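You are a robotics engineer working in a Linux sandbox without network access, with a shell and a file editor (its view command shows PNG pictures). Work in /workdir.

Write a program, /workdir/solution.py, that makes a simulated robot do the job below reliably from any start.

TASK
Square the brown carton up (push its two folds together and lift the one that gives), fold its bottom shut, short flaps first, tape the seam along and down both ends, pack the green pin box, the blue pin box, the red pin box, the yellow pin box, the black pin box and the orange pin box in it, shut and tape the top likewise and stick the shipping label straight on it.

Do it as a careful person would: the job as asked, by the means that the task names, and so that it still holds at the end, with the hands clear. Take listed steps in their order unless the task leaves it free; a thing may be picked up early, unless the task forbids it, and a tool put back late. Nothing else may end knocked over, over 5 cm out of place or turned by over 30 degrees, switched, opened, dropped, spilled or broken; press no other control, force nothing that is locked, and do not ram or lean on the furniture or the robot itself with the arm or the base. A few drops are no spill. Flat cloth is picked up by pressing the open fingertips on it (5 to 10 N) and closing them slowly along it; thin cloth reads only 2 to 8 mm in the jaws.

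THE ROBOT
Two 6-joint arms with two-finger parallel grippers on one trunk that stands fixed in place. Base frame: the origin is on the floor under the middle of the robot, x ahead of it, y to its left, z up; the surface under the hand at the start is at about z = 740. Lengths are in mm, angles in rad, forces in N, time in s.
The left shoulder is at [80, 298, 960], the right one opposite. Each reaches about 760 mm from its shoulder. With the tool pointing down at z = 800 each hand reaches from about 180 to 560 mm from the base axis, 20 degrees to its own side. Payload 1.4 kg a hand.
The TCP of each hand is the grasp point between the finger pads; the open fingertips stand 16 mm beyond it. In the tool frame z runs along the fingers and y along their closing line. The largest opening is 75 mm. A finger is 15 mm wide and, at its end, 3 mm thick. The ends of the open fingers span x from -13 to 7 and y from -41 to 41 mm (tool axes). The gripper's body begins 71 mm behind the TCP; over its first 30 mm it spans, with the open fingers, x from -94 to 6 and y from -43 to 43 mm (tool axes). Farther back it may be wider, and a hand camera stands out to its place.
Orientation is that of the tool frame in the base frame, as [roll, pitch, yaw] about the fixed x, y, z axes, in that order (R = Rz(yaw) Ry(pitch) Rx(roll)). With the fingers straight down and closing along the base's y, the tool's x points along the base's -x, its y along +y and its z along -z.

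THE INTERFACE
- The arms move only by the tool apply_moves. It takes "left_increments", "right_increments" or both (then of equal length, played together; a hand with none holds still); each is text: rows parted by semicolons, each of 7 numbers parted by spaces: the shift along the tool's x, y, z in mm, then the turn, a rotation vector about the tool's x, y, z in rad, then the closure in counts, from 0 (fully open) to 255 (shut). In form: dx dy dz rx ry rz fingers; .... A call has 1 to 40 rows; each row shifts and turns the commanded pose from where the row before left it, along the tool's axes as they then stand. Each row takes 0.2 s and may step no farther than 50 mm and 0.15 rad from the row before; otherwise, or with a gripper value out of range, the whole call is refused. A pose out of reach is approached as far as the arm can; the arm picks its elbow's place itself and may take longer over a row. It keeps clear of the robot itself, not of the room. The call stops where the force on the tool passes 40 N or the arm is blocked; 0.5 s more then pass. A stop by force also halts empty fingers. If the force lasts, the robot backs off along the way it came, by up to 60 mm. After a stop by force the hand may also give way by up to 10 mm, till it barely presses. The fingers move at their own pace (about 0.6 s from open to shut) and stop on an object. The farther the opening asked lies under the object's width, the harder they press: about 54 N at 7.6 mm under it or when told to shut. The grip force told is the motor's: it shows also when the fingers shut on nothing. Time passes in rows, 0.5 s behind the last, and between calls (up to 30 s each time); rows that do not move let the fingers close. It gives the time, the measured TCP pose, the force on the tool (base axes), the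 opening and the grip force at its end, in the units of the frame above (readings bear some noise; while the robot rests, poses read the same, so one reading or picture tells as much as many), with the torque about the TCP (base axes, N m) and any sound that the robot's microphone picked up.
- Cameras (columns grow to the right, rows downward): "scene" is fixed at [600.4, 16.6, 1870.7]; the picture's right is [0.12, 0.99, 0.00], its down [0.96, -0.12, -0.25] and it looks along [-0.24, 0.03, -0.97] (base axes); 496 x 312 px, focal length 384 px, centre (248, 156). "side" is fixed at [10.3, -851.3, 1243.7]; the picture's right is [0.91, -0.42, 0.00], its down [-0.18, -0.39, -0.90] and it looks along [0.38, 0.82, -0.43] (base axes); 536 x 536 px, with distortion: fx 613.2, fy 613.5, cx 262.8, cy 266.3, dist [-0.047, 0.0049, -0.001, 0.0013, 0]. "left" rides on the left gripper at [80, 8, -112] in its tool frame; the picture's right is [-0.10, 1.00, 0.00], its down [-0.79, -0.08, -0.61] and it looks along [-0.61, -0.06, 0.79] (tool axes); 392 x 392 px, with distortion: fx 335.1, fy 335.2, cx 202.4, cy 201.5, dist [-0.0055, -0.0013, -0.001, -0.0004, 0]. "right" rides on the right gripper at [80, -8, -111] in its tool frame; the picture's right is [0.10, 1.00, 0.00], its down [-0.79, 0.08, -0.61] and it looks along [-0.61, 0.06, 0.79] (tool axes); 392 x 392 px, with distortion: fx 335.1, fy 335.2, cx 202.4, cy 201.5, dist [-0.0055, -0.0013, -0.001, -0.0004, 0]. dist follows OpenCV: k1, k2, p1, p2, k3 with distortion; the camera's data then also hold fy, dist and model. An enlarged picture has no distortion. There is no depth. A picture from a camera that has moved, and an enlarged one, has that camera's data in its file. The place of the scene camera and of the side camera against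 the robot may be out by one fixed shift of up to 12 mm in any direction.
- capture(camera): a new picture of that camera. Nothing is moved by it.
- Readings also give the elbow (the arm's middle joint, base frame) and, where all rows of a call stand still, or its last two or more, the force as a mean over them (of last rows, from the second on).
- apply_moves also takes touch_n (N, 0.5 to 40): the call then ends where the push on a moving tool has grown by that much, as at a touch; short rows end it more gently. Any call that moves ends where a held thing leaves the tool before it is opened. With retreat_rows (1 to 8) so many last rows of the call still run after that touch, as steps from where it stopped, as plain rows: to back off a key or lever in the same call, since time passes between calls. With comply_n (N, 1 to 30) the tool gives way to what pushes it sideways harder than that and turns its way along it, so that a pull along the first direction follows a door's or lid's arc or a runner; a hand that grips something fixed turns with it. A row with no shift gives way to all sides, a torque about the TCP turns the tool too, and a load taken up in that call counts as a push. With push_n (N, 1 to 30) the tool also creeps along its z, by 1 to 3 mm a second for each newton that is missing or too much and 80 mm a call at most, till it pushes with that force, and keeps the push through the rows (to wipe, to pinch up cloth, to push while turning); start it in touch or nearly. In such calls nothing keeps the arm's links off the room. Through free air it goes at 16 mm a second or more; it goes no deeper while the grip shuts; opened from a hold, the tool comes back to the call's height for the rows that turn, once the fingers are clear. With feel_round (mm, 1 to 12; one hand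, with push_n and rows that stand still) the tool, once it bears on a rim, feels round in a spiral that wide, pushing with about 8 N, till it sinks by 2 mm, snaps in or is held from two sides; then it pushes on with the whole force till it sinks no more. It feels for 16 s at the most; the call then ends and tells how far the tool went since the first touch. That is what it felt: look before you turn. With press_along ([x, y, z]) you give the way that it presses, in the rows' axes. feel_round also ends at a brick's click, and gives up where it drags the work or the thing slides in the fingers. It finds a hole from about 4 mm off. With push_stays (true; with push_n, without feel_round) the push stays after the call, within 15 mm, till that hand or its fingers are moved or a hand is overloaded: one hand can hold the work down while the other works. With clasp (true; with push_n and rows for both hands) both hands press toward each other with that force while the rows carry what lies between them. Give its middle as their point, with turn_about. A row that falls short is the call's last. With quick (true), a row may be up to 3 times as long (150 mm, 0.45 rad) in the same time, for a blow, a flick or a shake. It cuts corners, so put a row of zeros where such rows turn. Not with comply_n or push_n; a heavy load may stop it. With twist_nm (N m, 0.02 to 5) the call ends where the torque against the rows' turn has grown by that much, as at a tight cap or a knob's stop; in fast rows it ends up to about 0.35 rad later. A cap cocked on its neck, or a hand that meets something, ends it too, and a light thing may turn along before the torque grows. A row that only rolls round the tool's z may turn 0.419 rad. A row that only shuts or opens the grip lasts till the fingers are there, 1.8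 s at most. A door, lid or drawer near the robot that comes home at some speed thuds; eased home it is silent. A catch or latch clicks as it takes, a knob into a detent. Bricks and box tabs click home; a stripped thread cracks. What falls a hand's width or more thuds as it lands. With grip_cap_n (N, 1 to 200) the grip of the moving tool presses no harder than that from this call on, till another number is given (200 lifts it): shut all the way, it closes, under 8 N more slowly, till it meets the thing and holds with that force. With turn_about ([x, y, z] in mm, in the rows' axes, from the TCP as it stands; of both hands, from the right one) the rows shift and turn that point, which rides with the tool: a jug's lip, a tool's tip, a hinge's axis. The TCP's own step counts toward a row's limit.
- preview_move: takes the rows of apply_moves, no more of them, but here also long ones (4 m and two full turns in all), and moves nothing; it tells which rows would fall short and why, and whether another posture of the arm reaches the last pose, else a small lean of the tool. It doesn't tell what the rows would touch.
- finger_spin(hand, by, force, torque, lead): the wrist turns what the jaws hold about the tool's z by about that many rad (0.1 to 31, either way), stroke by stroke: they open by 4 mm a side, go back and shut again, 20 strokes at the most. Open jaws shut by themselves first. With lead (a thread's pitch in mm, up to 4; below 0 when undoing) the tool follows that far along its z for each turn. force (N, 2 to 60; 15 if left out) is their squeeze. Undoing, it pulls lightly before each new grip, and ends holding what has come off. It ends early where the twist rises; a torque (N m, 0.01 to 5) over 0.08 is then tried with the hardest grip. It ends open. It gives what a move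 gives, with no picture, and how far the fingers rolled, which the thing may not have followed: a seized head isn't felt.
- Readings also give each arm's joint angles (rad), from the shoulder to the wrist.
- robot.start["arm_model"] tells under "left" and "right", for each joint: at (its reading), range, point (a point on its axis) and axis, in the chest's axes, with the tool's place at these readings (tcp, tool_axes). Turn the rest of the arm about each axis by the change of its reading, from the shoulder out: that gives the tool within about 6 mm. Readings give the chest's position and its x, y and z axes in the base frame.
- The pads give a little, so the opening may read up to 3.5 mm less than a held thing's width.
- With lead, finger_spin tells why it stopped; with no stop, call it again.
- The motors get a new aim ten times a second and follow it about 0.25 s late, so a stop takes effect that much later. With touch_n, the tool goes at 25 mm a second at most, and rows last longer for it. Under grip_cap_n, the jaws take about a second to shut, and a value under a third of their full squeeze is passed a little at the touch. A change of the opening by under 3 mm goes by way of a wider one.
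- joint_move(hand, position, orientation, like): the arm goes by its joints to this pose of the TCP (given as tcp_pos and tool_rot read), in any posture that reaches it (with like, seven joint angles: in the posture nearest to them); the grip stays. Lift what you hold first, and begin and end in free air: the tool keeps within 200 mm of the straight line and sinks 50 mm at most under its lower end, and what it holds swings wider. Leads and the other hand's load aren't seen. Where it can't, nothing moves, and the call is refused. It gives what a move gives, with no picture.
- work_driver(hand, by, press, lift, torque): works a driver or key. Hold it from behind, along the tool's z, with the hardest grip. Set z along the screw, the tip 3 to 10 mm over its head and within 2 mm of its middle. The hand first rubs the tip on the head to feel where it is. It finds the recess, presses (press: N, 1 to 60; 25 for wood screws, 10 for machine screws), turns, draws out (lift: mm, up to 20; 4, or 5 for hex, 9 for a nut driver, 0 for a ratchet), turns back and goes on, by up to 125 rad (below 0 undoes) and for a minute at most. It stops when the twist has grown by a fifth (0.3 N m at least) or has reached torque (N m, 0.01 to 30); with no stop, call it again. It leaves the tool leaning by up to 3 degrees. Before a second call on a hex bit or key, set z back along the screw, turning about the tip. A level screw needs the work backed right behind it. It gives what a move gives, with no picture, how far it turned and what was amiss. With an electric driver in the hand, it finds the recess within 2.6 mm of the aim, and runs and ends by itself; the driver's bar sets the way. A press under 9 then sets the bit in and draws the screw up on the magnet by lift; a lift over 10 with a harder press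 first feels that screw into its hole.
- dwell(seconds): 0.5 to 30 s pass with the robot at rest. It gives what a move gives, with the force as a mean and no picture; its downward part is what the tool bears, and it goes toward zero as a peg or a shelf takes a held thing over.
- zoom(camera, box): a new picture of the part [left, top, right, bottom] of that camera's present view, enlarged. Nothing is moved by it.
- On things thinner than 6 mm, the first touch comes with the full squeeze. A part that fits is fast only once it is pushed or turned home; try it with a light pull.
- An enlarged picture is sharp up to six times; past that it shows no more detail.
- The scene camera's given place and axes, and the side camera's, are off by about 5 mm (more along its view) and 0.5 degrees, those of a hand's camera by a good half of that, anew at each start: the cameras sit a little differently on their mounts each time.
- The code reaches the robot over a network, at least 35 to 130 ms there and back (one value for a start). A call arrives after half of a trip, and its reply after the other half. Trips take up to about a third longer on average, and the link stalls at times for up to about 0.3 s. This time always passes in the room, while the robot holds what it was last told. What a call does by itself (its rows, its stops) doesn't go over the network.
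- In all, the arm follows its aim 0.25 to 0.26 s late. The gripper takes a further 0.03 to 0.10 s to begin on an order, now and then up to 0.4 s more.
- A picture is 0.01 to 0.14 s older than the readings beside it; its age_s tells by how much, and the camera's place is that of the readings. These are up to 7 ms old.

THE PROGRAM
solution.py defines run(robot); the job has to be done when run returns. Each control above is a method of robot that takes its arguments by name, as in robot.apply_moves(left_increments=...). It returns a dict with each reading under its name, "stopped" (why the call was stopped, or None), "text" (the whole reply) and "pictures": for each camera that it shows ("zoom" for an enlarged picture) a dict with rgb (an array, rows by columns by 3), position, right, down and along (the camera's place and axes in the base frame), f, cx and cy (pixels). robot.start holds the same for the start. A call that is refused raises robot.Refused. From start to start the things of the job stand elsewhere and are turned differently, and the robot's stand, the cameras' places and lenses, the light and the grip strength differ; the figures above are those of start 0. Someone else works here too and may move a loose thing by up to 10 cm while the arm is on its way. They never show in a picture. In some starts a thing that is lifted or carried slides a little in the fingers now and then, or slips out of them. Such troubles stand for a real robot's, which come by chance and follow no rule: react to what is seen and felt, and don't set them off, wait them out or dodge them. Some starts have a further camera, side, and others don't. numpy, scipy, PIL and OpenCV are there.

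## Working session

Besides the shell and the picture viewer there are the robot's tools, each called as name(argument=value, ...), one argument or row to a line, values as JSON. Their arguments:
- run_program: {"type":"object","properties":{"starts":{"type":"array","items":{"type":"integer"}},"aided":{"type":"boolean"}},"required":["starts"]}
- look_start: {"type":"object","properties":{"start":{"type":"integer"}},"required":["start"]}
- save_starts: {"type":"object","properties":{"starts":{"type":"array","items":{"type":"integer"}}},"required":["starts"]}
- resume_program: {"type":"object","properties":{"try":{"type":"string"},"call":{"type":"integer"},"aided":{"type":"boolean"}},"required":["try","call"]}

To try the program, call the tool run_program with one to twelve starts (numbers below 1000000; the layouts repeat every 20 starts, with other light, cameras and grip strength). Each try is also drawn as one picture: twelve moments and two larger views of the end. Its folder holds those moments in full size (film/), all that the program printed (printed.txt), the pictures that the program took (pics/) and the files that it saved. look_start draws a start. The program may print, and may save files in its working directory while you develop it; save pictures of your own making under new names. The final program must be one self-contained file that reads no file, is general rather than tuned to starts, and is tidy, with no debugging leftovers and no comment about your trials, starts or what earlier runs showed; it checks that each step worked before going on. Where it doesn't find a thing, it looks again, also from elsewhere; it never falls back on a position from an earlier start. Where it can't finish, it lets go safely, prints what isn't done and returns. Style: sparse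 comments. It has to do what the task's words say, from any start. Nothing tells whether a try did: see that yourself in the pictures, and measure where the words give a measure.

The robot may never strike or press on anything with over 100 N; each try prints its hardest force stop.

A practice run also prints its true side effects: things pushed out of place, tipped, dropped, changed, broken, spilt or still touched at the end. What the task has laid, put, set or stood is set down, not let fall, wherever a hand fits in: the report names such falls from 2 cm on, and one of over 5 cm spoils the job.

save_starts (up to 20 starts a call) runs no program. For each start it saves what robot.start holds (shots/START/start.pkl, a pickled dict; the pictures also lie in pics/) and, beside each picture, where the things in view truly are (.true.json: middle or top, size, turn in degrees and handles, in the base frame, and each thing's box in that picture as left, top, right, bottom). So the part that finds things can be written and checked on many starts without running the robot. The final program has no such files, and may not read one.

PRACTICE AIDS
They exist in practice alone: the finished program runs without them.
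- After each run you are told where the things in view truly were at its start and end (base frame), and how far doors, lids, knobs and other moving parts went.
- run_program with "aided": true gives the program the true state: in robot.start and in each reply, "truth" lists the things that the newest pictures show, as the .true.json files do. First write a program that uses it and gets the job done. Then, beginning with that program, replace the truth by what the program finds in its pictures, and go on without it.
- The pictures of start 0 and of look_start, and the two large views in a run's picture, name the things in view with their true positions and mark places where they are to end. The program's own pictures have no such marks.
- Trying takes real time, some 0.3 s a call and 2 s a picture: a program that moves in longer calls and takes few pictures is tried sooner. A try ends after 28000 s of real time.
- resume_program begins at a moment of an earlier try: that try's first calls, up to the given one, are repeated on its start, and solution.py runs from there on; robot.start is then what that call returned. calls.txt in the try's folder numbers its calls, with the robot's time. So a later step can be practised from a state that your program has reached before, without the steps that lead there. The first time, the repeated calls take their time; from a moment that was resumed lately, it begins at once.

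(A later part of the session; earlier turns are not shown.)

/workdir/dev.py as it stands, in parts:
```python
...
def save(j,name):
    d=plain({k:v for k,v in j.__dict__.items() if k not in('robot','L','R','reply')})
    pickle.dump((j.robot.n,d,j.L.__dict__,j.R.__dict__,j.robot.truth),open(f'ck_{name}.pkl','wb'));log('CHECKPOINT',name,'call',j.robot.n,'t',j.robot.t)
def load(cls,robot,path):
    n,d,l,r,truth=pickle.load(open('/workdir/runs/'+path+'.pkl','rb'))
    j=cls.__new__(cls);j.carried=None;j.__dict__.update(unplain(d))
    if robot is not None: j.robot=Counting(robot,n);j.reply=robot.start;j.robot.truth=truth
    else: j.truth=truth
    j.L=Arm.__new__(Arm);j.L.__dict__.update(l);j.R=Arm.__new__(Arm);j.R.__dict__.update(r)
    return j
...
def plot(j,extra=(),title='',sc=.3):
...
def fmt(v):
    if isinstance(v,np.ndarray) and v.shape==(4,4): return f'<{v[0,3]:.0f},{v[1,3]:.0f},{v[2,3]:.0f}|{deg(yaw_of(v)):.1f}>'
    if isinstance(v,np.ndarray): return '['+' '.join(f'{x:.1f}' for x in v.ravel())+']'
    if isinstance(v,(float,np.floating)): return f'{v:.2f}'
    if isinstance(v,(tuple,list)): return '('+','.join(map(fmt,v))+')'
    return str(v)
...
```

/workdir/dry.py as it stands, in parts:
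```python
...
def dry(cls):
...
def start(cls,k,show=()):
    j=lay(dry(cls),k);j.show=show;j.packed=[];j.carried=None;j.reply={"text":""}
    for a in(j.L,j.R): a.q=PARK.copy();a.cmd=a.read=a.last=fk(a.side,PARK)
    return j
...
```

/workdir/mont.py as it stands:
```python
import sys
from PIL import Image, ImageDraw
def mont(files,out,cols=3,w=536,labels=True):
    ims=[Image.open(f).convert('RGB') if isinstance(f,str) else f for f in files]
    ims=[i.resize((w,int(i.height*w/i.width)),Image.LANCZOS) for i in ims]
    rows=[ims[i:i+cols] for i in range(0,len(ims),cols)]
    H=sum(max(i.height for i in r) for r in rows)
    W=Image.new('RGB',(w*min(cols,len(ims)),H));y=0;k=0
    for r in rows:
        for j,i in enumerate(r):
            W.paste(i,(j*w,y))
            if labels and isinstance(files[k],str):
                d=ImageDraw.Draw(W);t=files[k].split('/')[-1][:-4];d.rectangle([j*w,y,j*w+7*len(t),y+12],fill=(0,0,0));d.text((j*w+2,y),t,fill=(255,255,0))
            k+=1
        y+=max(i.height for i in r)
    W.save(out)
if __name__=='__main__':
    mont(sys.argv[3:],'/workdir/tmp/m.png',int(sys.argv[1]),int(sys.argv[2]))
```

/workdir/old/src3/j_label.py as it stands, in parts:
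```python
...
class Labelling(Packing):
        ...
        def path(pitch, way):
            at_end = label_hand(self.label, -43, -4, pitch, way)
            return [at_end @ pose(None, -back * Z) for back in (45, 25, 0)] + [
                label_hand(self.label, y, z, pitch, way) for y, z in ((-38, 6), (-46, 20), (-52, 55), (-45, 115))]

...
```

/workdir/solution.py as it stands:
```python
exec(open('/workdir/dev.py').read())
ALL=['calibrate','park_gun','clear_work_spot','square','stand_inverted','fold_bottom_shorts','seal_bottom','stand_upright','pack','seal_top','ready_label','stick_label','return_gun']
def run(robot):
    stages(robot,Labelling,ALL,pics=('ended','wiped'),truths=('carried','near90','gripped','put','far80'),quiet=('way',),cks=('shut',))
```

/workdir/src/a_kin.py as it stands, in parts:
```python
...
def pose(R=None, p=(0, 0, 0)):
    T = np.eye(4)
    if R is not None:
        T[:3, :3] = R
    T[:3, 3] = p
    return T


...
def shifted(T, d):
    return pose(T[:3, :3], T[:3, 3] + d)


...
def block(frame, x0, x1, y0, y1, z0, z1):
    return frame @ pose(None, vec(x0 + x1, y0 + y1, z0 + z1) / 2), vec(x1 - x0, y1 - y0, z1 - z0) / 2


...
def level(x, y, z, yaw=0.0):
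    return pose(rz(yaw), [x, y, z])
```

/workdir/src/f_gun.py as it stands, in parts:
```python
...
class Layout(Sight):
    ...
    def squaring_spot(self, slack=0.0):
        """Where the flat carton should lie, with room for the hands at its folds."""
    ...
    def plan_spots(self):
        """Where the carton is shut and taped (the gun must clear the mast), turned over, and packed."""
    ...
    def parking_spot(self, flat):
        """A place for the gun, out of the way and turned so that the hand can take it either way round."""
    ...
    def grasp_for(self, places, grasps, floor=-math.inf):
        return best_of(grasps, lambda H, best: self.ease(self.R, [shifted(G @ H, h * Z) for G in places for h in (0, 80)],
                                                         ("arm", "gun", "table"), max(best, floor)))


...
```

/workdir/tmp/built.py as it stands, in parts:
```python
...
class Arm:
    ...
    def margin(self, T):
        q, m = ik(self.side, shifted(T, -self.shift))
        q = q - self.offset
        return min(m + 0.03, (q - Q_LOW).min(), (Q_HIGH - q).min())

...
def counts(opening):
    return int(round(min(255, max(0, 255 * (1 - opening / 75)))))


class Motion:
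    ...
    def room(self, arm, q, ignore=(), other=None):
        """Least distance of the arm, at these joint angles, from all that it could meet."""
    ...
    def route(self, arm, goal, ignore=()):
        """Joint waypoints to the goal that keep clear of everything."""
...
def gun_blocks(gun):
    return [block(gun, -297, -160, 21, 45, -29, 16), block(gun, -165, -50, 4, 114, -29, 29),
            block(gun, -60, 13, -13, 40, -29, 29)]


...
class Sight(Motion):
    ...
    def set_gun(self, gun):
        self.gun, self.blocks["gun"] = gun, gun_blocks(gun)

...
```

```bash
cd /workdir && cat src/d_find.py src/j_label.py src/z_run.py
```

```text
def oblong(x0, x1, y0, y1, z=0.0):
    return [(x0, x1, y0, y0, z), (x0, x1, y1, y1, z), (x0, x0, y0, y1, z), (x1, x1, y0, y1, z)]


def ring(x, y, r, z):
    h = 0.25 * r
    return [e for s in (-r, r) for e in ((x - h, x + h, y + s, y + s, z), (x + s, x + s, y - h, y + h, z))]


WOOD = vec(0.64, 0.53, 0.40)
COLOURS = {"green": (0.33, 0.52, 0.36), "blue": (0.28, 0.42, 0.65), "red": (0.68, 0.32, 0.3),
           "yellow": (0.84, 0.68, 0.26), "black": (0.25, 0.24, 0.25), "orange": (0.84, 0.46, 0.27)}
# Patterns: (x0, x1, y0, y1, brightness), or a disc where y1 is None. Edges: (x0, x1, y0, y1, z), along x or y.
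BOX_PATTERN = [(-39, 39, -18, 18, 0.0), (-33, 33, -12.5, 12.5, 1.0)]
BOX_EDGES = oblong(-33, 33, -12.7, 12.7)
LABEL_PATTERN = [(-56, 56, -25, 79, 0.0), (-38, 38, -57, 57, 1.0), (-26, 26, -44, -24, 0.6)]
LABEL_EDGES = oblong(-38, 38, -57, 57)
GUN_PATTERN = [(-315, -45, 0, 115, 0.0), (-295, -165, 22, 45, 1.0), (-106.5, 58.5, 54, None, 0.3),
               (-106.5, 58.5, 37, None, 1.0)]
GUN_EDGES = [(-290, -170, b, b, 11) for b in (22.8, 43.8)] + ring(-106.5, 58.5, 37, 25) * 3 + ring(0, 0, 12, 25) * 3
FLAT_EDGES = ([(u, u, -270, -52, 12) for u in (-128, -48, 48, 128)] + [(u, u, -48, 110, 10) for u in (-124, -44, 44, 124)]
              + [(-48, 48, 111, 111, 8), (-48, 48, -272, -272, 10)]
              + [(a, b, v, v, z) for a, b in ((-124, -50), (50, 124))
                 for v, z in ((-51, 12), (-49, 12), (-51, 12), (-49, 12), (108, 8), (-269, 10))])
LEAFLET_LEAN = rad(19)


def white_of(view):
    """The colour of white in a picture, from the wood of the table."""
    rgb, seen = view.plan(level(400, 0, TABLE), (200, 650), 8)
    pixels = rgb[seen > 0]
    warmth = np.log((pixels[:, 0] + 5) / (pixels[:, 2] + 5))
    return np.median(pixels[abs(warmth - np.percentile(warmth, 70)) < 0.1], 0) / WOOD.astype(np.float32)


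def paleness(rgb):
    return rgb.min(2)


def redness(rgb):
    return np.clip((rgb[..., 0] - rgb[..., 1]) / (rgb[..., 0] + rgb[..., 1] + 0.2), 0.08, 0.4) * 2


def search(view, frame, half, feature, pattern, turns, step=2.0, count=1):
    """Places in a frame's plane where the picture is most like a pattern: (likeness, pose), best first."""
    rgb, seen = view.plan(frame, half, step)
    if seen.mean() < 0.05:
        return []
    picture = feature(rgb / white_of(view))
    picture[seen == 0] = np.median(picture[seen > 0])
    x0, x1, y0, y1, _ = pattern[0]
    middle = vec(x0 + x1, y0 + y1, 0) / 2
    n = int(math.hypot(x1 - x0, y1 - y0) / 2 / step) + 1
    grid = np.mgrid[-n:n + 0.6:0.5, -n:n + 0.6:0.5].transpose(1, 2, 0) * step - step / 4
    best, way = np.zeros((2, *picture.shape), np.float32)
    for turn in turns:
        x, y = np.moveaxis(grid @ rz(turn)[:2, :2] + middle[:2], 2, 0)
        drawn = np.zeros((*x.shape, 2), np.float32)
        for a, b, c, d, value in pattern:
            drawn[np.hypot(x - a, y - b) < c if d is None else (x > a) & (x < b) & (y > c) & (y < d)] = value, 1
        shape, mask = cv2.split(cv2.resize(drawn, (2 * n + 1,) * 2, interpolation=cv2.INTER_AREA))
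        shape, mask = shape - mask * shape.sum() / mask.sum(), mask / mask.sum()
        shape /= np.sqrt((shape ** 2).sum() * (mask > 0).sum())
        spread = cv2.filter2D(picture ** 2, -1, mask) - cv2.filter2D(picture, -1, mask) ** 2
        likeness = cv2.filter2D(picture, -1, shape) / np.sqrt(np.maximum(spread, 0) + 0.003)
        way[likeness > best] = turn
        best = np.maximum(best, likeness)
    found = []
    for _ in range(count):
        i, k = np.unravel_index(best.argmax(), best.shape)
        place = (vec(i, k) - np.array(best.shape) // 2) * step
        found.append((float(best[i, k]), frame @ level(*place, 0, float(way[i, k])) @ pose(None, -middle)))
        cv2.circle(best, (int(k), int(i)), int(36 / step), 0, -1)
    return found


def edge_sums(view, frame, half, step):
    """Running sums of edge strength along x and along y."""
    rgb, seen = view.plan(frame, half, step)
    rgb = np.log(np.maximum(rgb, 0) + 15)
    seen = cv2.erode(seen, np.ones((5, 5), np.uint8))
    sums = []
    for axis in (0, 1):
        smooth = cv2.blur(rgb, (1, 9) if axis == 0 else (9, 1))
        slope = cv2.Sobel(smooth, -1, 1 - axis, axis, scale=0.125)
        strength = np.sqrt(cv2.transform(slope * slope, np.ones((1, 3)) / 3))
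        sums.append(np.cumsum(np.where(seen > 0, strength / (strength + 0.04) - 0.2, 0), axis, np.float32))
    return sums


def skewed(angle):
    """Leans the x axis toward -y."""
    return pose(np.column_stack([rz(-angle)[:, 0], Y, Z]))


def fit_edges(views, edges, frame, reach, turns, step, skew=0.0):
    """Shifts and turns a frame in its plane until the edges lie on those in the pictures: (score, pose).

    Of edges that carry the same name, the best one counts."""
    names, edges = [e[5] if len(e) > 5 else k for k, e in enumerate(edges)], np.array([e[:5] for e in edges], float)
    r = int(reach / step)
    middle = vec(edges[:, :2].min() + edges[:, :2].max(), edges[:, 2:4].min() + edges[:, 2:4].max(), 0) / 2
    cells = np.round((edges[:, :4] - middle[[0, 0, 1, 1]]) / step).astype(int)
    n = np.array([abs(cells[:, :2]).max(), abs(cells[:, 2:]).max()]) + r + 1
    cells += np.repeat(n - r, 2)
    scores = np.zeros((len(turns), 2 * r + 1, 2 * r + 1))
    for (score, turn), view in itertools.product(zip(scores, turns), views):
        sums = {z: edge_sums(view, frame @ level(*middle[:2], z, turn) @ skewed(skew), n * step, step)
                for z in set(edges[:, 4])}
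        best = {}
        for name, z, (i0, i1, k0, k1) in zip(names, edges[:, 4], cells):
            total = sums[z][int(i0 == i1)]
            along = total[i1:, k1:][:2 * r + 1, :2 * r + 1] - total[i0:, k0:][:2 * r + 1, :2 * r + 1]
            best[name] = np.maximum(best.get(name, along), along)
        score += sum(best.values())
    scores /= len(views) * sum(dict(zip(names, cells @ [-1, 1, -1, 1])).values())
    peak = np.array(np.unravel_index(scores.argmax(), scores.shape))
    place = peak.astype(float)
    for axis, e in enumerate(np.eye(3, dtype=int)):
        if 0 < peak[axis] < scores.shape[axis] - 1:
            a, b, c = (scores[peak[0] + s].max() if axis == 0 else scores[tuple(peak + s * e)] for s in (-1, 0, 1))
            place[axis] += (a - c) / (2 * (a - 2 * b + c) - 1e-9)
    turn = np.interp(place[0], range(len(turns)), turns)
    shift = at(skewed(skew), np.r_[(place[1:] - r) * step, 0])
    return scores.max(), frame @ level(*middle[:2], 0, turn) @ pose(None, shift - middle)


def fit_carton(view, edges, guess, reach, turn, skews=(0.0,)):
    """First roughly, then finely: (score, pose, skew)."""
    def best(frame, reach, turns, step, skews):
        return max(((*fit_edges([view], edges, frame, reach, turns, step, s), s) for s in skews), key=lambda fit: fit[0])

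    _, frame, skew = best(guess, reach, spread_of(turn, 1.5), 2 + reach / 120, skews)
    return best(frame, 5, spread_of(1.5, 0.5), 1.0, skew + spread_of(2, 1) if len(skews) > 1 else skews)


def spread_of(limit, step):
    return rad(np.arange(-limit, limit + step / 2, step))


def colour_of(view, box):
    """How far the band on a pin box's lid is from the likeliest colour, and that colour's name."""
    rgb, seen = view.plan(box, (36, 21), 1.0)
    white = np.percentile(rgb[6:-6, 4:25], 85, axis=(0, 1))
    band, ends = rgb[:, 30:].reshape(-1, 3) / white, rgb[[0, 1, -2, -1], 5:25].reshape(-1, 3) / white
    colour, rim = (np.log(np.median(a[a.min(1) <= np.percentile(a.min(1), 60)], 0) + 0.1) for a in (band, ends))
    far = {name: np.linalg.norm((colour - np.log(np.add(c, 0.1))) @ (np.eye(3) - 0.25)) for name, c in COLOURS.items()}
    name = min(far, key=far.get)
    lettering = np.diff(paleness(rgb[8:-8, 32:38] / white), axis=0).std()
    return far[name] + 0.5 * np.linalg.norm((colour - rim) @ (np.eye(3) - 0.25)) + 1 - seen.mean() - min(0.3, 4 * lettering), name


def find_boxes(view, middle, half):
    """Pin boxes in a picture, by colour: (doubt, pose of the lid's middle)."""
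    found = {}
    for likeness, label in search(view, level(*middle[:2], TABLE + 30), half, paleness, BOX_PATTERN,
                                  rad(np.arange(0, 180, 10)), step=2.5, count=9):
        if likeness > 0.5:
            score, label = fit_edges([view], BOX_EDGES, label, 3, spread_of(6, 2), 0.8)
            ways = [label @ level(0, 6.5, 0), label @ level(0, -6.5, 0, math.pi)]
            (doubt, name), box = min(((colour_of(view, box), box) for box in ways), key=lambda a: a[0][0])
            if score > 0.4 and doubt < min(0.25, found.get(name, [1])[0]):
                found[name] = doubt, box
    return found


def find_gun(view, middle, half):
    for likeness, gun in search(view, level(*middle[:2], TABLE + 50), half, redness, GUN_PATTERN,
                                spread_of(178, 4), step=4):
        if likeness > 0.73:
            return fit_edges([view], GUN_EDGES, shifted(gun, -21 * Z), 10, spread_of(4, 1), 1.0)[1]
    return None


def gun_stays(view, gun):
    """False if the red that shows round the gun's place lies elsewhere than on its handle and core."""
    rgb, seen = view.plan(gun @ pose(None, [-180, 45, 20]), (190, 130), 2.0)
    a, b = np.mgrid[-370:11:2, -85:176:2]
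    red = (redness(rgb / white_of(view)) > 0.53) & (seen > 0)
    own = (np.hypot(a + 106.5, b - 58.5) < 43) | (abs(b - 33) < 20) & (abs(a + 225) < 80)
    return (red & own).sum() > max(150, 0.85 * red.sum())


def find_label(view, middle, half):
    for likeness, label in search(view, level(*middle[:2], TABLE + 75), half, paleness, LABEL_PATTERN,
                                  rad(np.arange(-150, -30, 5)), step=3, count=2):
        score, label = fit_edges([view], LABEL_EDGES, label, 6, spread_of(5, 1), 0.7)
        if likeness > 0.7 and score > 0.4:
            return label
    return None


def find_flat(views, guess, reach):
    """The flat carton: the frame lies under the middle of the long wall that rests on the table."""
    edges = [(*e[:4], 11) for e in FLAT_EDGES]
    flat = fit_edges(views, edges, guess, reach, spread_of(18, 1.2), 2.5)[1]
    return fit_edges(views, FLAT_EDGES, flat, 7, spread_of(1.5, 0.5), 1.0)


def find_leaflet(points, views):
    """The middle of the leaflet's foot; x points away from the robot."""
    points = points[(points[:, 2] > TABLE + 45) & (points[:, 0] > 420) & (abs(points[:, 1]) < 350)]
    foot = points[:, 0] - (points[:, 2] - TABLE) * math.tan(LEAFLET_LEAN)
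    points, foot = (a[abs(foot - np.median(foot)) < 18] for a in (points, foot))
    middle = (points[:, 1].min() + points[:, 1].max()) / 2
    slope, x = np.polyfit(points[:, 1] - middle, foot, 1)
    frame = level(x, middle, TABLE, -math.atan(slope))
    face = frame @ pose(ry(LEAFLET_LEAN - math.pi / 2))
    face = fit_edges(views, [(20, 290, y, y, 0) for y in (-210, 210)], face, 90, [0.0], 3.0)[1]
    return frame @ pose(None, (inv(frame) @ face)[1, 3] * Y)


LABEL_ACROSS, LAYING_PITCH = -34.0, 28
LABEL_BALLS = np.array([[x, 0, z, 22] for x in (-20, 20) for z in (45, 90)], float)


def label_hand(frame, y, z, pitch, swing):
    """The fingers one above the other, pitched down along the label's length and swung within its plane."""
    R = rx(-rad(pitch)) @ rz(rad(swing))
    return frame @ tip([0.7 * swing, y, z], R @ Y, -R @ X)


def peeling(label, pitch, swing):
    at_end = label_hand(label, -43, -4, pitch, swing)
    return [at_end @ pose(None, -back * Z) for back in (40, 22, 0)] + [
        label_hand(label, y, z, pitch, swing) for y, z in ((-38, 6), (-46, 20), (-52, 55), (-45, 115))]


class Labelling(Packing):
    def look_for_label(self):
        middle = self.label[:3, 3]
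        self.park(self.R)
        self.set_label(self.seek("label", find_label, middle, (160, 160), [self.scene_view(middle, 220)]))

    def label_pinch(self):
        """The pitch and swing with which the right hand best gets at the label, and how easily."""
        def worth(option, floor):
            cost = (option[0] - 45) / 50 + abs(option[1]) / 60
            return min(0.7, self.ease(self.R, peeling(self.label, *option), ("arm", "label", "feeder"), floor + cost)) - cost

        self.R.fingers = counts(30)
        return best_of(itertools.product((45, 52, 60), (0, 8, -8, 15, -15, 22)), worth)

    def take_label(self):
        """Pinches the end that juts out of the feeder and peels the label off."""
        R = self.R
        self.look_for_label()
        (pitch, swing), ease = self.label_pinch()
        self.note("clasp", pitch, swing, ease)
        poses = peeling(self.label, pitch, swing)
        self.travel({R: poses[0]})
        self.move({R: poses[1]})
        self.settle(R)
        self.move({R: poses[2]}, step=8)
        self.settle(R, tolerance=1.2)
        self.note("at end", R.where(self.label), R.force)
        self.move({R: poses[3]}, step=4)
        self.grip(R, 0)
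        self.note("pinched", R.where(self.label), R.force, R.gap)
        self.move({R: poses[4:]}, step=7)
        R.held = LABEL_BALLS
        return swing

    def on_label(self, top, v, z):
        return top @ tip([0, v, z], vec(0, -0.6, -1), Y)

    def dab(self, top, *places):
        """Presses the label on with the left fingertips; wiping would drag it."""
        L = self.L
        L.fingers = counts(40)
        if L.where(top)[2] > 20:
            self.travel({L: self.on_label(top, places[0], 50)})
            self.settle(L)
        for v in places:
            L.push()
            self.move({L: [self.on_label(top, y, z) for y, z in ((L.where(top)[1], 16), (v, 16), (v, 4))]}, step=12)
            L.push(-7 * Z)
            self.move({L: self.on_label(top, v, 2)}, rest=2)

    def lay_label(self, top, swing):
        """Lays the free end on first; the left fingers hold it down while the right ones let go."""
        R = self.R

        def right(*places):
            return [label_hand(top, y, z, LAYING_PITCH, swing) for y, z in places]

        self.travel({R: right((-20, 110))[0]})
        feeder = self.label[:3, 3]
        need(find_label(self.scene_view(feeder, 220), feeder, (100, 100)) is None, "the label stayed on its feeder")
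        self.move({R: right((-18, 80))})
        self.settle(R)
        self.move({R: right((-18, 58), (-28, 36), (-36, 18), (-40, 9))}, step=5, rest=2)
        R.held = None
        self.note("lying", R.where(top), R.force)
        self.dab(top, 42, 24, 8)
        self.note("pressed", self.L.where(top))
        self.grip(R, 10)
        self.move({R: right((-62, 10), (-90, 12), (-130, 60))}, step=6)
        self.move({R: right((-165, 115))})

    def label_on(self, top):
        score, label = fit_edges([self.scene_view(top[:3, 3], 160)], LABEL_EDGES, top, 30, spread_of(12, 1), 0.8)
        self.note("label", score, inv(top) @ label)
        return label if score > 0.42 else None

    def ready_label(self):
        self.persist(lambda _: (self.locate(UPRIGHT_SHUT), self.slide_to(self.middle_spot, 65)))
        self.look_for_label()
        parked, ease = self.gun, self.label_pinch()[1]
        self.set_gun(self.gun_home)
        in_the_way = self.label_pinch()[1] > ease + 0.15
        self.set_gun(parked)
        if in_the_way:
            self.return_gun()

    def stick_label(self):
        def place():
            self.locate(UPRIGHT_SHUT)
            return self.carton @ pose(None, [LABEL_ACROSS, 0, HINGE_UPRIGHT + 3])

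        def step(attempt):
            top = place()
            lying = self.label_on(top) if attempt else None
            if lying is None:
                self.lay_label(top, self.take_label())
                self.dab(top, -6, -20, -34, -48)
            else:
                self.dab(lying, *(np.linspace(42, -46, 6) + 2 * attempt))
            self.L.push()
            self.move({self.L: shifted(self.L.aim, 45 * Z)})
            self.note("wiped")

        self.persist(step, 4)
        del self.blocks["label"]
        top = place()
        lying = self.label_on(top)
        need(lying is not None and gap_between(top, lying)[1] < rad(6), "the label does not lie straight on the carton")

    def return_gun(self):
        if self.gun_home is not None and max(np.divide(gap_between(self.gun, self.gun_home), (35, 0.2))) > 1:
            self.move_gun(self.gun_home)


def run(robot):
    job = Labelling(robot)
    steps = [("look over the table", job.calibrate), ("lay the tape gun ready", job.park_gun),
             ("make room for the carton", job.clear_work_spot), ("square the carton up", job.square),
             ("stand it bottom up", job.stand_inverted), ("fold the bottom's short flaps", job.fold_bottom_shorts),
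             ("shut and tape the bottom", job.seal_bottom), ("stand the carton upright", job.stand_upright),
             ("pack the pin boxes", job.pack), ("shut and tape the top", job.seal_top),
             ("turn the carton for the label", job.ready_label), ("stick the label on", job.stick_label)]
    for k, (_, step) in enumerate(steps):
        try:
            step()
        except (Failed, robot.Refused) as trouble:
            print(f"Stopped: {trouble}. Not done: {'; '.join(name for name, _ in steps[k:])}.")
            job.withdraw(job.R, job.L)
            break
    try:
        job.return_gun()
    except (Failed, robot.Refused) as trouble:
        print(f"Stopped: {trouble}. Not done: put the tape gun back.")
    job.withdraw(job.R, job.L)
```

```bash
cd /workdir && cat > tmp/t1.py <<'E'
exec(open('/workdir/dev.py').read())
np.set_printoptions(precision=2)
j=load(Labelling,None,f'058_start28/ck_shut172')
for n in (181,199):
    v,l,r,grasp,boxes,last=pickle.load(open(f'runs/058_start28/h_above_{n}.pkl','rb'))
    j.L.__dict__.update(l);j.R.__dict__.update(r);R=j.R;j.grasp=TAPING_GRASP
    print(R.q,R.now[:3,3],j.leaflet[:3,3])
    T=shifted(R.now,20*Z)
    j.set_gun(level(*at(shifted(T,50*Z) @ inv(j.grasp), GUN_MIDDLE)[:2], TABLE + 29) @ pose(None, -GUN_MIDDLE))
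    for up in (50,100,130):
        R.last=shifted(T,up*Z);print(up,R.ik(R.last),R.margin(R.last))
        for q in j.route(R,PARK): print('    ',q,round(j.room(R,q)),fk(1,q)[:3,3])
E
python3 tmp/t1.py
```

```text
[ 0.02  1.06  0.97  0.96  1.92 -1.8 ] [ 599.28 -377.17  815.16] [592.93  23.28 740.  ]
50 [ 0.03  1.02  0.76  1.28  1.91 -1.81] 0.2613794120551647
     [ 0.03  1.02  0.76  1.28  1.91 -1.81] 68 [ 586.21 -381.62  889.64]
     [-0.9  -0.45  1.85  1.1   1.57  0.  ] 93 [ 212.38 -491.81 1079.64]
100 [ 0.03  1.13  0.34  1.59  1.91 -1.81] -0.11840732898680587
     [ 0.03  1.13  0.34  1.59  1.91 -1.81] 59 [ 586.21 -381.62  939.64]
     [-0.9  -0.45  1.85  1.1   1.57  0.  ] 93 [ 212.38 -491.81 1079.64]
130 [ 0.03  1.13  0.24  1.7   1.91 -1.81] -0.3093327148545535
     [ 0.03  1.13  0.24  1.7   1.91 -1.81] 60 [ 575.9  -381.9   964.78]
     [-0.9  -0.45  1.85  1.1   1.57  0.  ] 93 [ 212.38 -491.81 1079.64]
[ 0.03  1.06  0.97  0.97  1.92 -1.75] [ 596.23 -375.37  816.45] [592.93  23.28 740.  ]
50 [ 0.03  1.02  0.75  1.3   1.91 -1.76] 0.2670037422769025
     [ 0.03  1.02  0.75  1.3   1.91 -1.76] 68 [ 583.16 -379.81  890.93]
     [-0.9  -0.45  1.85  1.1   1.57  0.  ] 93 [ 212.38 -491.81 1079.64]
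100 [ 0.03  1.17  0.27  1.64  1.91 -1.76] -0.19225407433133504
     [ 0.03  1.17  0.27  1.64  1.91 -1.76] 51 [ 583.16 -379.81  940.93]
     [-0.9  -0.45  1.85  1.1   1.57  0.  ] 93 [ 212.38 -491.81 1079.64]
130 [ 0.03  1.13  0.24  1.71  1.91 -1.76] -0.3146496804410934
     [ 0.03  1.13  0.24  1.71  1.91 -1.76] 60 [ 572.26 -380.16  965.76]
     [-0.9  -0.45  1.85  1.1   1.57  0.  ] 93 [ 212.38 -491.81 1079.64]
```

```bash
cd /workdir && sed -n '1,/CHECKPOINT park_gun/p' runs/058_start22/log.txt | cut -c1-230; tail -8 runs/058_start22/log.txt | cut -c1-200; sed -n '1,/CHECKPOINT park_gun/p' runs/058_start29/log.txt | cut -c1-230;  python3 mont.py 2 700 runs/058_start22/film/0[012]*.png runs/058_start22/s0[12]*.png
```

```text
CHECKPOINT calibrate call 30 t 41.0
63s #38 above -0.30 True 
   TEXT 39 right hand out of reach, approached as far as the arm can: row 4 (row 4: the arm would meet the robot's body; short by 8.0 mm and 0.0 rad)
   TEXT 40 right hand out of reach, approached as far as the arm can: row 1 (row 1: the arm would meet the robot's body; short by 13.0 mm and 0.017 rad)
   TEXT 41 right hand out of reach, approached as far as the arm can: row 1 (row 1: the arm would meet the robot's body; short by 13.0 mm and 0.017 rad)
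   TEXT 47 right hand out of reach, approached as far as the arm can: row 2 (row 2: the arm would meet the robot's body; short by 5.0 mm and 0.017 rad)
   TEXT 48 right hand out of reach, approached as far as the arm can: row 1 (row 1: the arm would meet the robot's body; short by 28.0 mm and 0.14 rad)
   TEXT 49 right hand out of reach, approached as far as the arm can: row 1 (row 1: the arm would meet the robot's body; short by 5.0 mm and 0.07 rad)
   TEXT 50 right hand out of reach, approached as far as the arm can: row 1 (row 1: the arm would meet the robot's body; short by 7.0 mm and 0.0 rad)
   TEXT 51 right hand out of reach, approached as far as the arm can: row 1 (row 1: the arm would meet the robot's body; short by 6.0 mm and 0.035 rad)
88s #56 gun 12.47 37.00 
88s #58 failed the tape gun does not lie where it should C[334, 56, 742] yaw-86 tilt0 gun[202, -474, 769] yaw-4 tilt0 box[253, 223, 755]t0 box[357, 432, 755]t0 box[356, 272, 755]t0 box[234, 397, 755]t0 box[459, 279, 755]t0 box[470
102s #67 above -0.11 True 
128s #82 gun 1.60 0.20 
CHECKPOINT park_gun call 82 t 127.8
707s #434 put [-0.8 13.8 -17.7] [0.5 -1.0 2.4] C[400, 9, 790] yaw-52 tilt90 backW=92 rightW=88
711s #437 failed the pin box does not go into its place C[400, 9, 790] yaw-52 tilt90 backW=92 leftW=88 rightW=88 box[340, -17, 931]t37 box[357, 432, 755]t0 box[356, 272, 755]t0 box[234, 397, 755]t0 bo
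726s #449 locate 0 (0.38) 0.00 <334,-43,740|37.6> from <335,-43,740|37.7> C[400, 9, 790] yaw-52 tilt90 gun[204, -483, 769] yaw34 tilt0
732s #454 boxseen 0.60 <1,-1,0|0.3> 
   STOP 458 stopped in row 3 (left hand): the held thing left the tool; the comman [0.6, 0.1, 0.0] [0.2, -0.1, 0.5]
738s #460 failed stopped in row 3 (left hand): the held thing left the tool; the commanded pose is now the  C[400, 9, 790] yaw-52 tilt90 gun[204, -483, 769] yaw34 tilt0 leftW=88 box[251, 230, 755]t0 b
GAVE UP in pack stopped in row 3 (left hand): the held thing left the tool; the commanded pose is now the measured one
738s #462 failed end C[400, 9, 790] yaw-52 tilt90 gun[204, -483, 769] yaw34 tilt0 leftW=88 box[251, 230, 755]t0 box[357, 432, 755]t0 box[356, 272, 755]t0 box[234, 397, 755]t0 box[459, 279, 755]t0 box[
CHECKPOINT calibrate call 30 t 41.0
63s #36 above -0.06 True 
   TEXT 37 right hand out of reach, approached as far as the arm can: row 4 (row 4: the arm would meet the robot's body; short by 8.0 mm and 0.0 rad)
   TEXT 38 right hand out of reach, approached as far as the arm can: row 1 (row 1: the arm would meet the robot's body; short by 7.0 mm and 0.0 rad)
   TEXT 39 right hand out of reach, approached as far as the arm can: row 1 (row 1: the arm would meet the robot's body; short by 8.0 mm and 0.0 rad)
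89s #53 gun 4.96 1.00 
CHECKPOINT park_gun call 53 t 89.4
```

View /workdir/tmp/m.png

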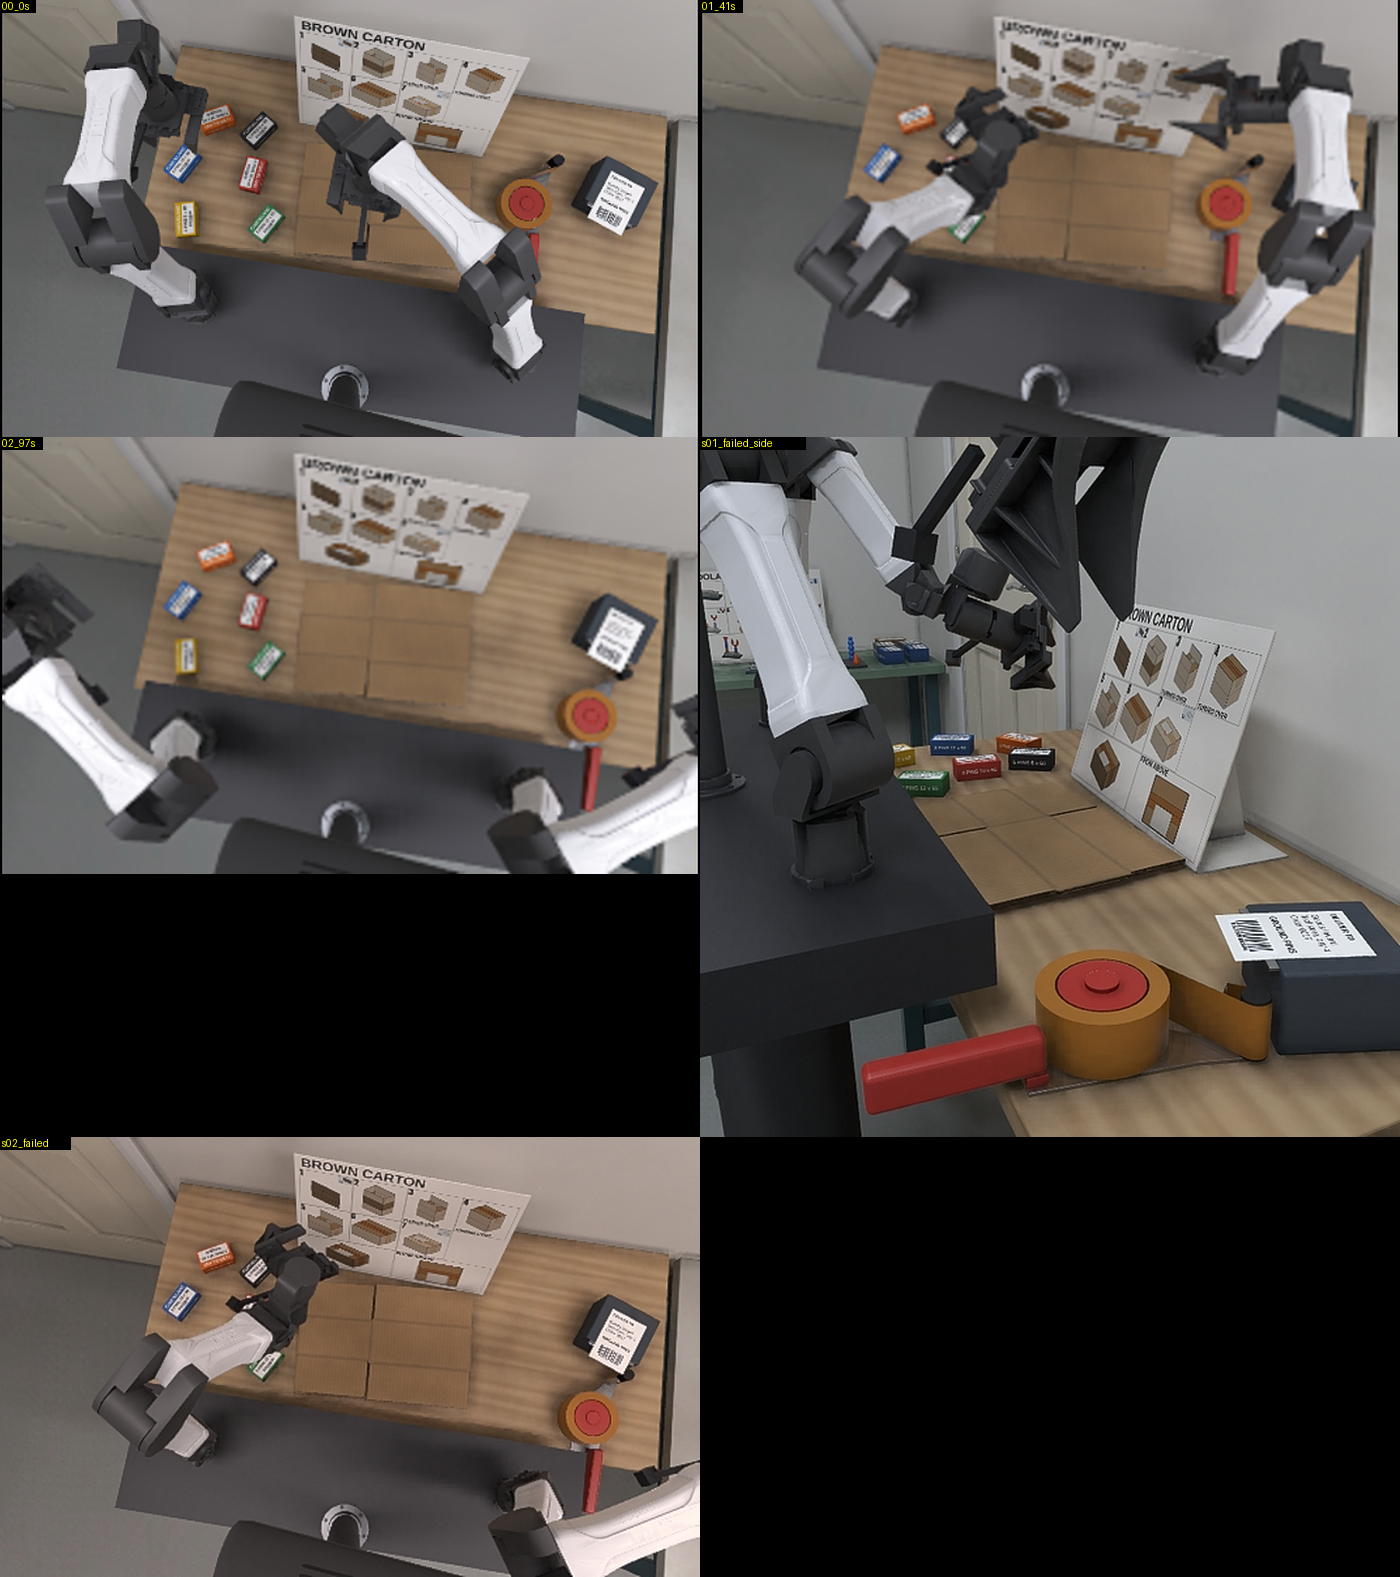

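```bash
cd /workdir && cat > tmp/t1.py <<'E'
exec(open('/workdir/dev.py').read())
import glob
for f in sorted(glob.glob('runs/058_start22/[vh]_*.pkl'),key=lambda f:int(f.split('_')[-1][:-4])):
    last=pickle.load(open(f,'rb'))[-1]
    s=[(t['name'][:9],[int(v) for v in t['centre']],int(t['yaw'])) for t in last if 'label' in t['name'] or 'gun' in t['name']]
    if s: print(f.split('/')[-1],s)
for f in sorted(glob.glob('runs/058_start22/ck_*.pkl'),key=os.path.getmtime):
    d=pickle.load(open(f,'rb'));print(f[-20:],d[0],[(k[:9],[int(v) for v in t['centre']]) for k,t in d[-1].items() if 'label' in k])
E
python3 tmp/t1.py
cat > tmp/t2.py <<'E'
exec(open('/workdir/dry.py').read())
ims=[]
for k in range(20):
    j=start(Labelling,k);j.plan_spots();j.R.fingers=counts(50)
    G=j.parking_spot(j.squaring_spot(6))
    e0=j.grasp_for([j.gun],PLAIN_GRASPS)[1];e1=j.grasp_for([G],PLAIN_GRASPS)[1];e01=j.grasp_for([j.gun,G],PLAIN_GRASPS)[1];e2=j.grasp_for([G],[TAPING_GRASP])[1]
    print(k,int(j.leaflet[0,3]),fmt(j.gun@pose(None,[-188,33,0])),fmt(G@pose(None,[-188,33,0])),f'{e0:.2f} {e1:.2f} {e01:.2f} tap {e2:.2f}')
    ims.append(plot(j,[(gun_blocks(G),(255,0,0)),([block(j.work_spot,-83,83,-113,113,0,1)],(0,160,0))],str(k)))
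W,H=ims[0].size;M=Image.new('RGB',(W*4,H*5))
for i,m in enumerate(ims): M.paste(m,(i%4*W,i//4*H))
M.save('tmp/m.png')
E
python3 tmp/t2.py
```

```text
h_above_38.pkl [('shipping ', [402, -497, 815], -111), ('red tape ', [341, -330, 769], 1), ('label fee', [426, -506, 777], -111)]
h_above_67.pkl [('shipping ', [402, -497, 815], -111), ('red tape ', [202, -474, 769], -4), ('label fee', [426, -506, 777], -111)]
v_137.pkl [('shipping ', [543, -393, 740], 40), ('red tape ', [191, -491, 769], 35), ('label fee', [426, -506, 777], -111)]
v_154.pkl [('shipping ', [543, -393, 740], 40), ('red tape ', [191, -491, 769], 35), ('label fee', [426, -506, 777], -111)]
v_166.pkl [('shipping ', [543, -393, 740], 40), ('red tape ', [191, -491, 769], 35), ('label fee', [426, -506, 777], -111)]
v_180.pkl [('shipping ', [543, -393, 740], 40), ('red tape ', [191, -491, 769], 35), ('label fee', [426, -506, 777], -111)]
v_181.pkl [('shipping ', [543, -393, 740], 40), ('red tape ', [191, -491, 769], 35), ('label fee', [426, -506, 777], -111)]
v_192.pkl [('shipping ', [543, -393, 740], 40), ('red tape ', [191, -491, 769], 35), ('label fee', [426, -506, 777], -111)]
v_214.pkl [('shipping ', [543, -393, 740], 40)]
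h_above_222.pkl [('shipping ', [543, -393, 740], 40), ('red tape ', [191, -491, 769], 35)]
v_286.pkl [('shipping ', [543, -393, 740], 40), ('red tape ', [204, -483, 769], 34), ('label fee', [426, -506, 777], -111)]
v_301.pkl [('shipping ', [543, -393, 740], 40), ('red tape ', [204, -483, 769], 34), ('label fee', [426, -506, 777], -111)]
v_317.pkl [('shipping ', [543, -393, 740], 40), ('red tape ', [204, -483, 769], 34), ('label fee', [426, -506, 777], -111)]
v_318.pkl [('shipping ', [543, -393, 740], 40), ('red tape ', [204, -483, 769], 34), ('label fee', [426, -506, 777], -111)]
v_336.pkl [('shipping ', [543, -393, 740], 40), ('red tape ', [204, -483, 769], 34), ('label fee', [426, -506, 777], -111)]
v_337.pkl [('shipping ', [543, -393, 740], 40), ('red tape ', [204, -483, 769], 34), ('label fee', [426, -506, 777], -111)]
v_348.pkl [('shipping ', [543, -393, 740], 40), ('red tape ', [204, -483, 769], 34), ('label fee', [426, -506, 777], -111)]
v_350.pkl [('shipping ', [543, -393, 740], 40), ('red tape ', [204, -483, 769], 34), ('label fee', [426, -506, 777], -111)]
h_boxseen_355.pkl [('shipping ', [543, -393, 740], 40), ('red tape ', [204, -483, 769], 34)]
v_384.pkl [('shipping ', [543, -393, 740], 40), ('red tape ', [204, -483, 769], 34), ('label fee', [426, -506, 777], -111)]
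h_boxseen_389.pkl [('shipping ', [543, -393, 740], 40), ('red tape ', [204, -483, 769], 34)]
v_417.pkl [('shipping ', [543, -393, 740], 40), ('red tape ', [204, -483, 769], 34), ('label fee', [426, -506, 777], -111)]
h_boxseen_422.pkl [('shipping ', [543, -393, 740], 40), ('red tape ', [204, -483, 769], 34)]
v_449.pkl [('shipping ', [543, -393, 740], 40), ('red tape ', [204, -483, 769], 34), ('label fee', [426, -506, 777], -111)]
h_boxseen_454.pkl [('shipping ', [543, -393, 740], 40), ('red tape ', [204, -483, 769], 34)]
t22/ck_calibrate.pkl 30 [('shipping ', [402, -497, 815]), ('label fee', [426, -506, 777])]
rt22/ck_park_gun.pkl 82 [('shipping ', [543, -393, 740]), ('label fee', [426, -506, 777])]
_clear_work_spot.pkl 82 [('shipping ', [543, -393, 740]), ('label fee', [426, -506, 777])]
tart22/ck_square.pkl 137 [('shipping ', [543, -393, 740]), ('label fee', [426, -506, 777])]
k_stand_inverted.pkl 154 [('shipping ', [543, -393, 740]), ('label fee', [426, -506, 777])]
ld_bottom_shorts.pkl 180 [('shipping ', [543, -393, 740]), ('label fee', [426, -506, 777])]
art22/ck_shut212.pkl 212 [('shipping ', [543, -393, 740]), ('label fee', [426, -506, 777])]
2/ck_seal_bottom.pkl 284 [('shipping ', [543, -393, 740]), ('label fee', [426, -506, 777])]
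ck_stand_upright.pkl 336 [('shipping ', [543, -393, 740]), ('label fee', [426, -506, 777])]
0 588 <408,-294,769|-4.5> <543,-480,769|55.0> 1.00 1.00 1.00 tap 1.00
1 582 <404,-308,769|0.0> <561,-413,769|-85.0> 1.00 1.00 1.00 tap 1.00
2 475 <302,-362,769|1.3> <170,-524,769|35.0> 0.20 0.70 0.20 tap 1.00
3 545 <359,-309,769|3.1> <539,-408,769|-95.0> 1.00 1.00 1.00 tap 1.00
4 470 <339,-407,769|-3.9> <165,-559,769|35.0> 1.00 0.78 0.78 tap 1.00
5 544 <359,-303,769|3.1> <538,-405,769|-95.0> 1.00 1.00 1.00 tap 1.00
6 487 <314,-451,769|1.8> <496,-534,769|-95.0> 1.00 1.00 1.00 tap 0.87
7 535 <384,-419,769|6.7> <520,-485,769|-105.0> 1.00 0.99 0.99 tap 1.00
8 595 <380,-322,769|4.0> <587,-389,769|-75.0> 1.00 1.00 1.00 tap 0.73
9 471 <292,-246,769|-2.9> <485,-484,769|75.0> -0.25 1.00 -0.25 tap 0.74
10 486 <343,-460,769|-12.5> <158,-602,769|35.0> 1.00 0.54 0.54 tap 1.00
11 580 <514,-388,769|-0.6> <563,-462,769|-85.0> 1.00 1.00 1.00 tap 0.85
12 540 <327,-236,769|2.2> <544,-422,769|75.0> 1.00 0.73 0.73 tap 0.60
13 520 <373,-254,769|-5.2> <282,-346,769|-65.0> 1.00 1.00 1.00 tap 0.76
14 490 <311,-368,769|1.3> <504,-453,769|-95.0> 0.66 1.00 0.66 tap 0.81
15 491 <365,-498,769|2.9> <224,-584,769|35.0> 1.00 1.00 1.00 tap 1.00
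16 580 <402,-353,769|0.0> <314,-534,769|55.0> 1.00 1.00 1.00 tap 1.00
17 651 <462,-366,769|2.1> <356,-446,769|45.0> 1.00 1.00 1.00 tap 1.00
18 591 <410,-425,769|10.1> <569,-467,769|-85.0> 1.00 1.00 1.00 tap 0.82
19 580 <432,-254,769|-1.2> <572,-376,769|-75.0> 1.00 1.00 1.00 tap 0.82
```

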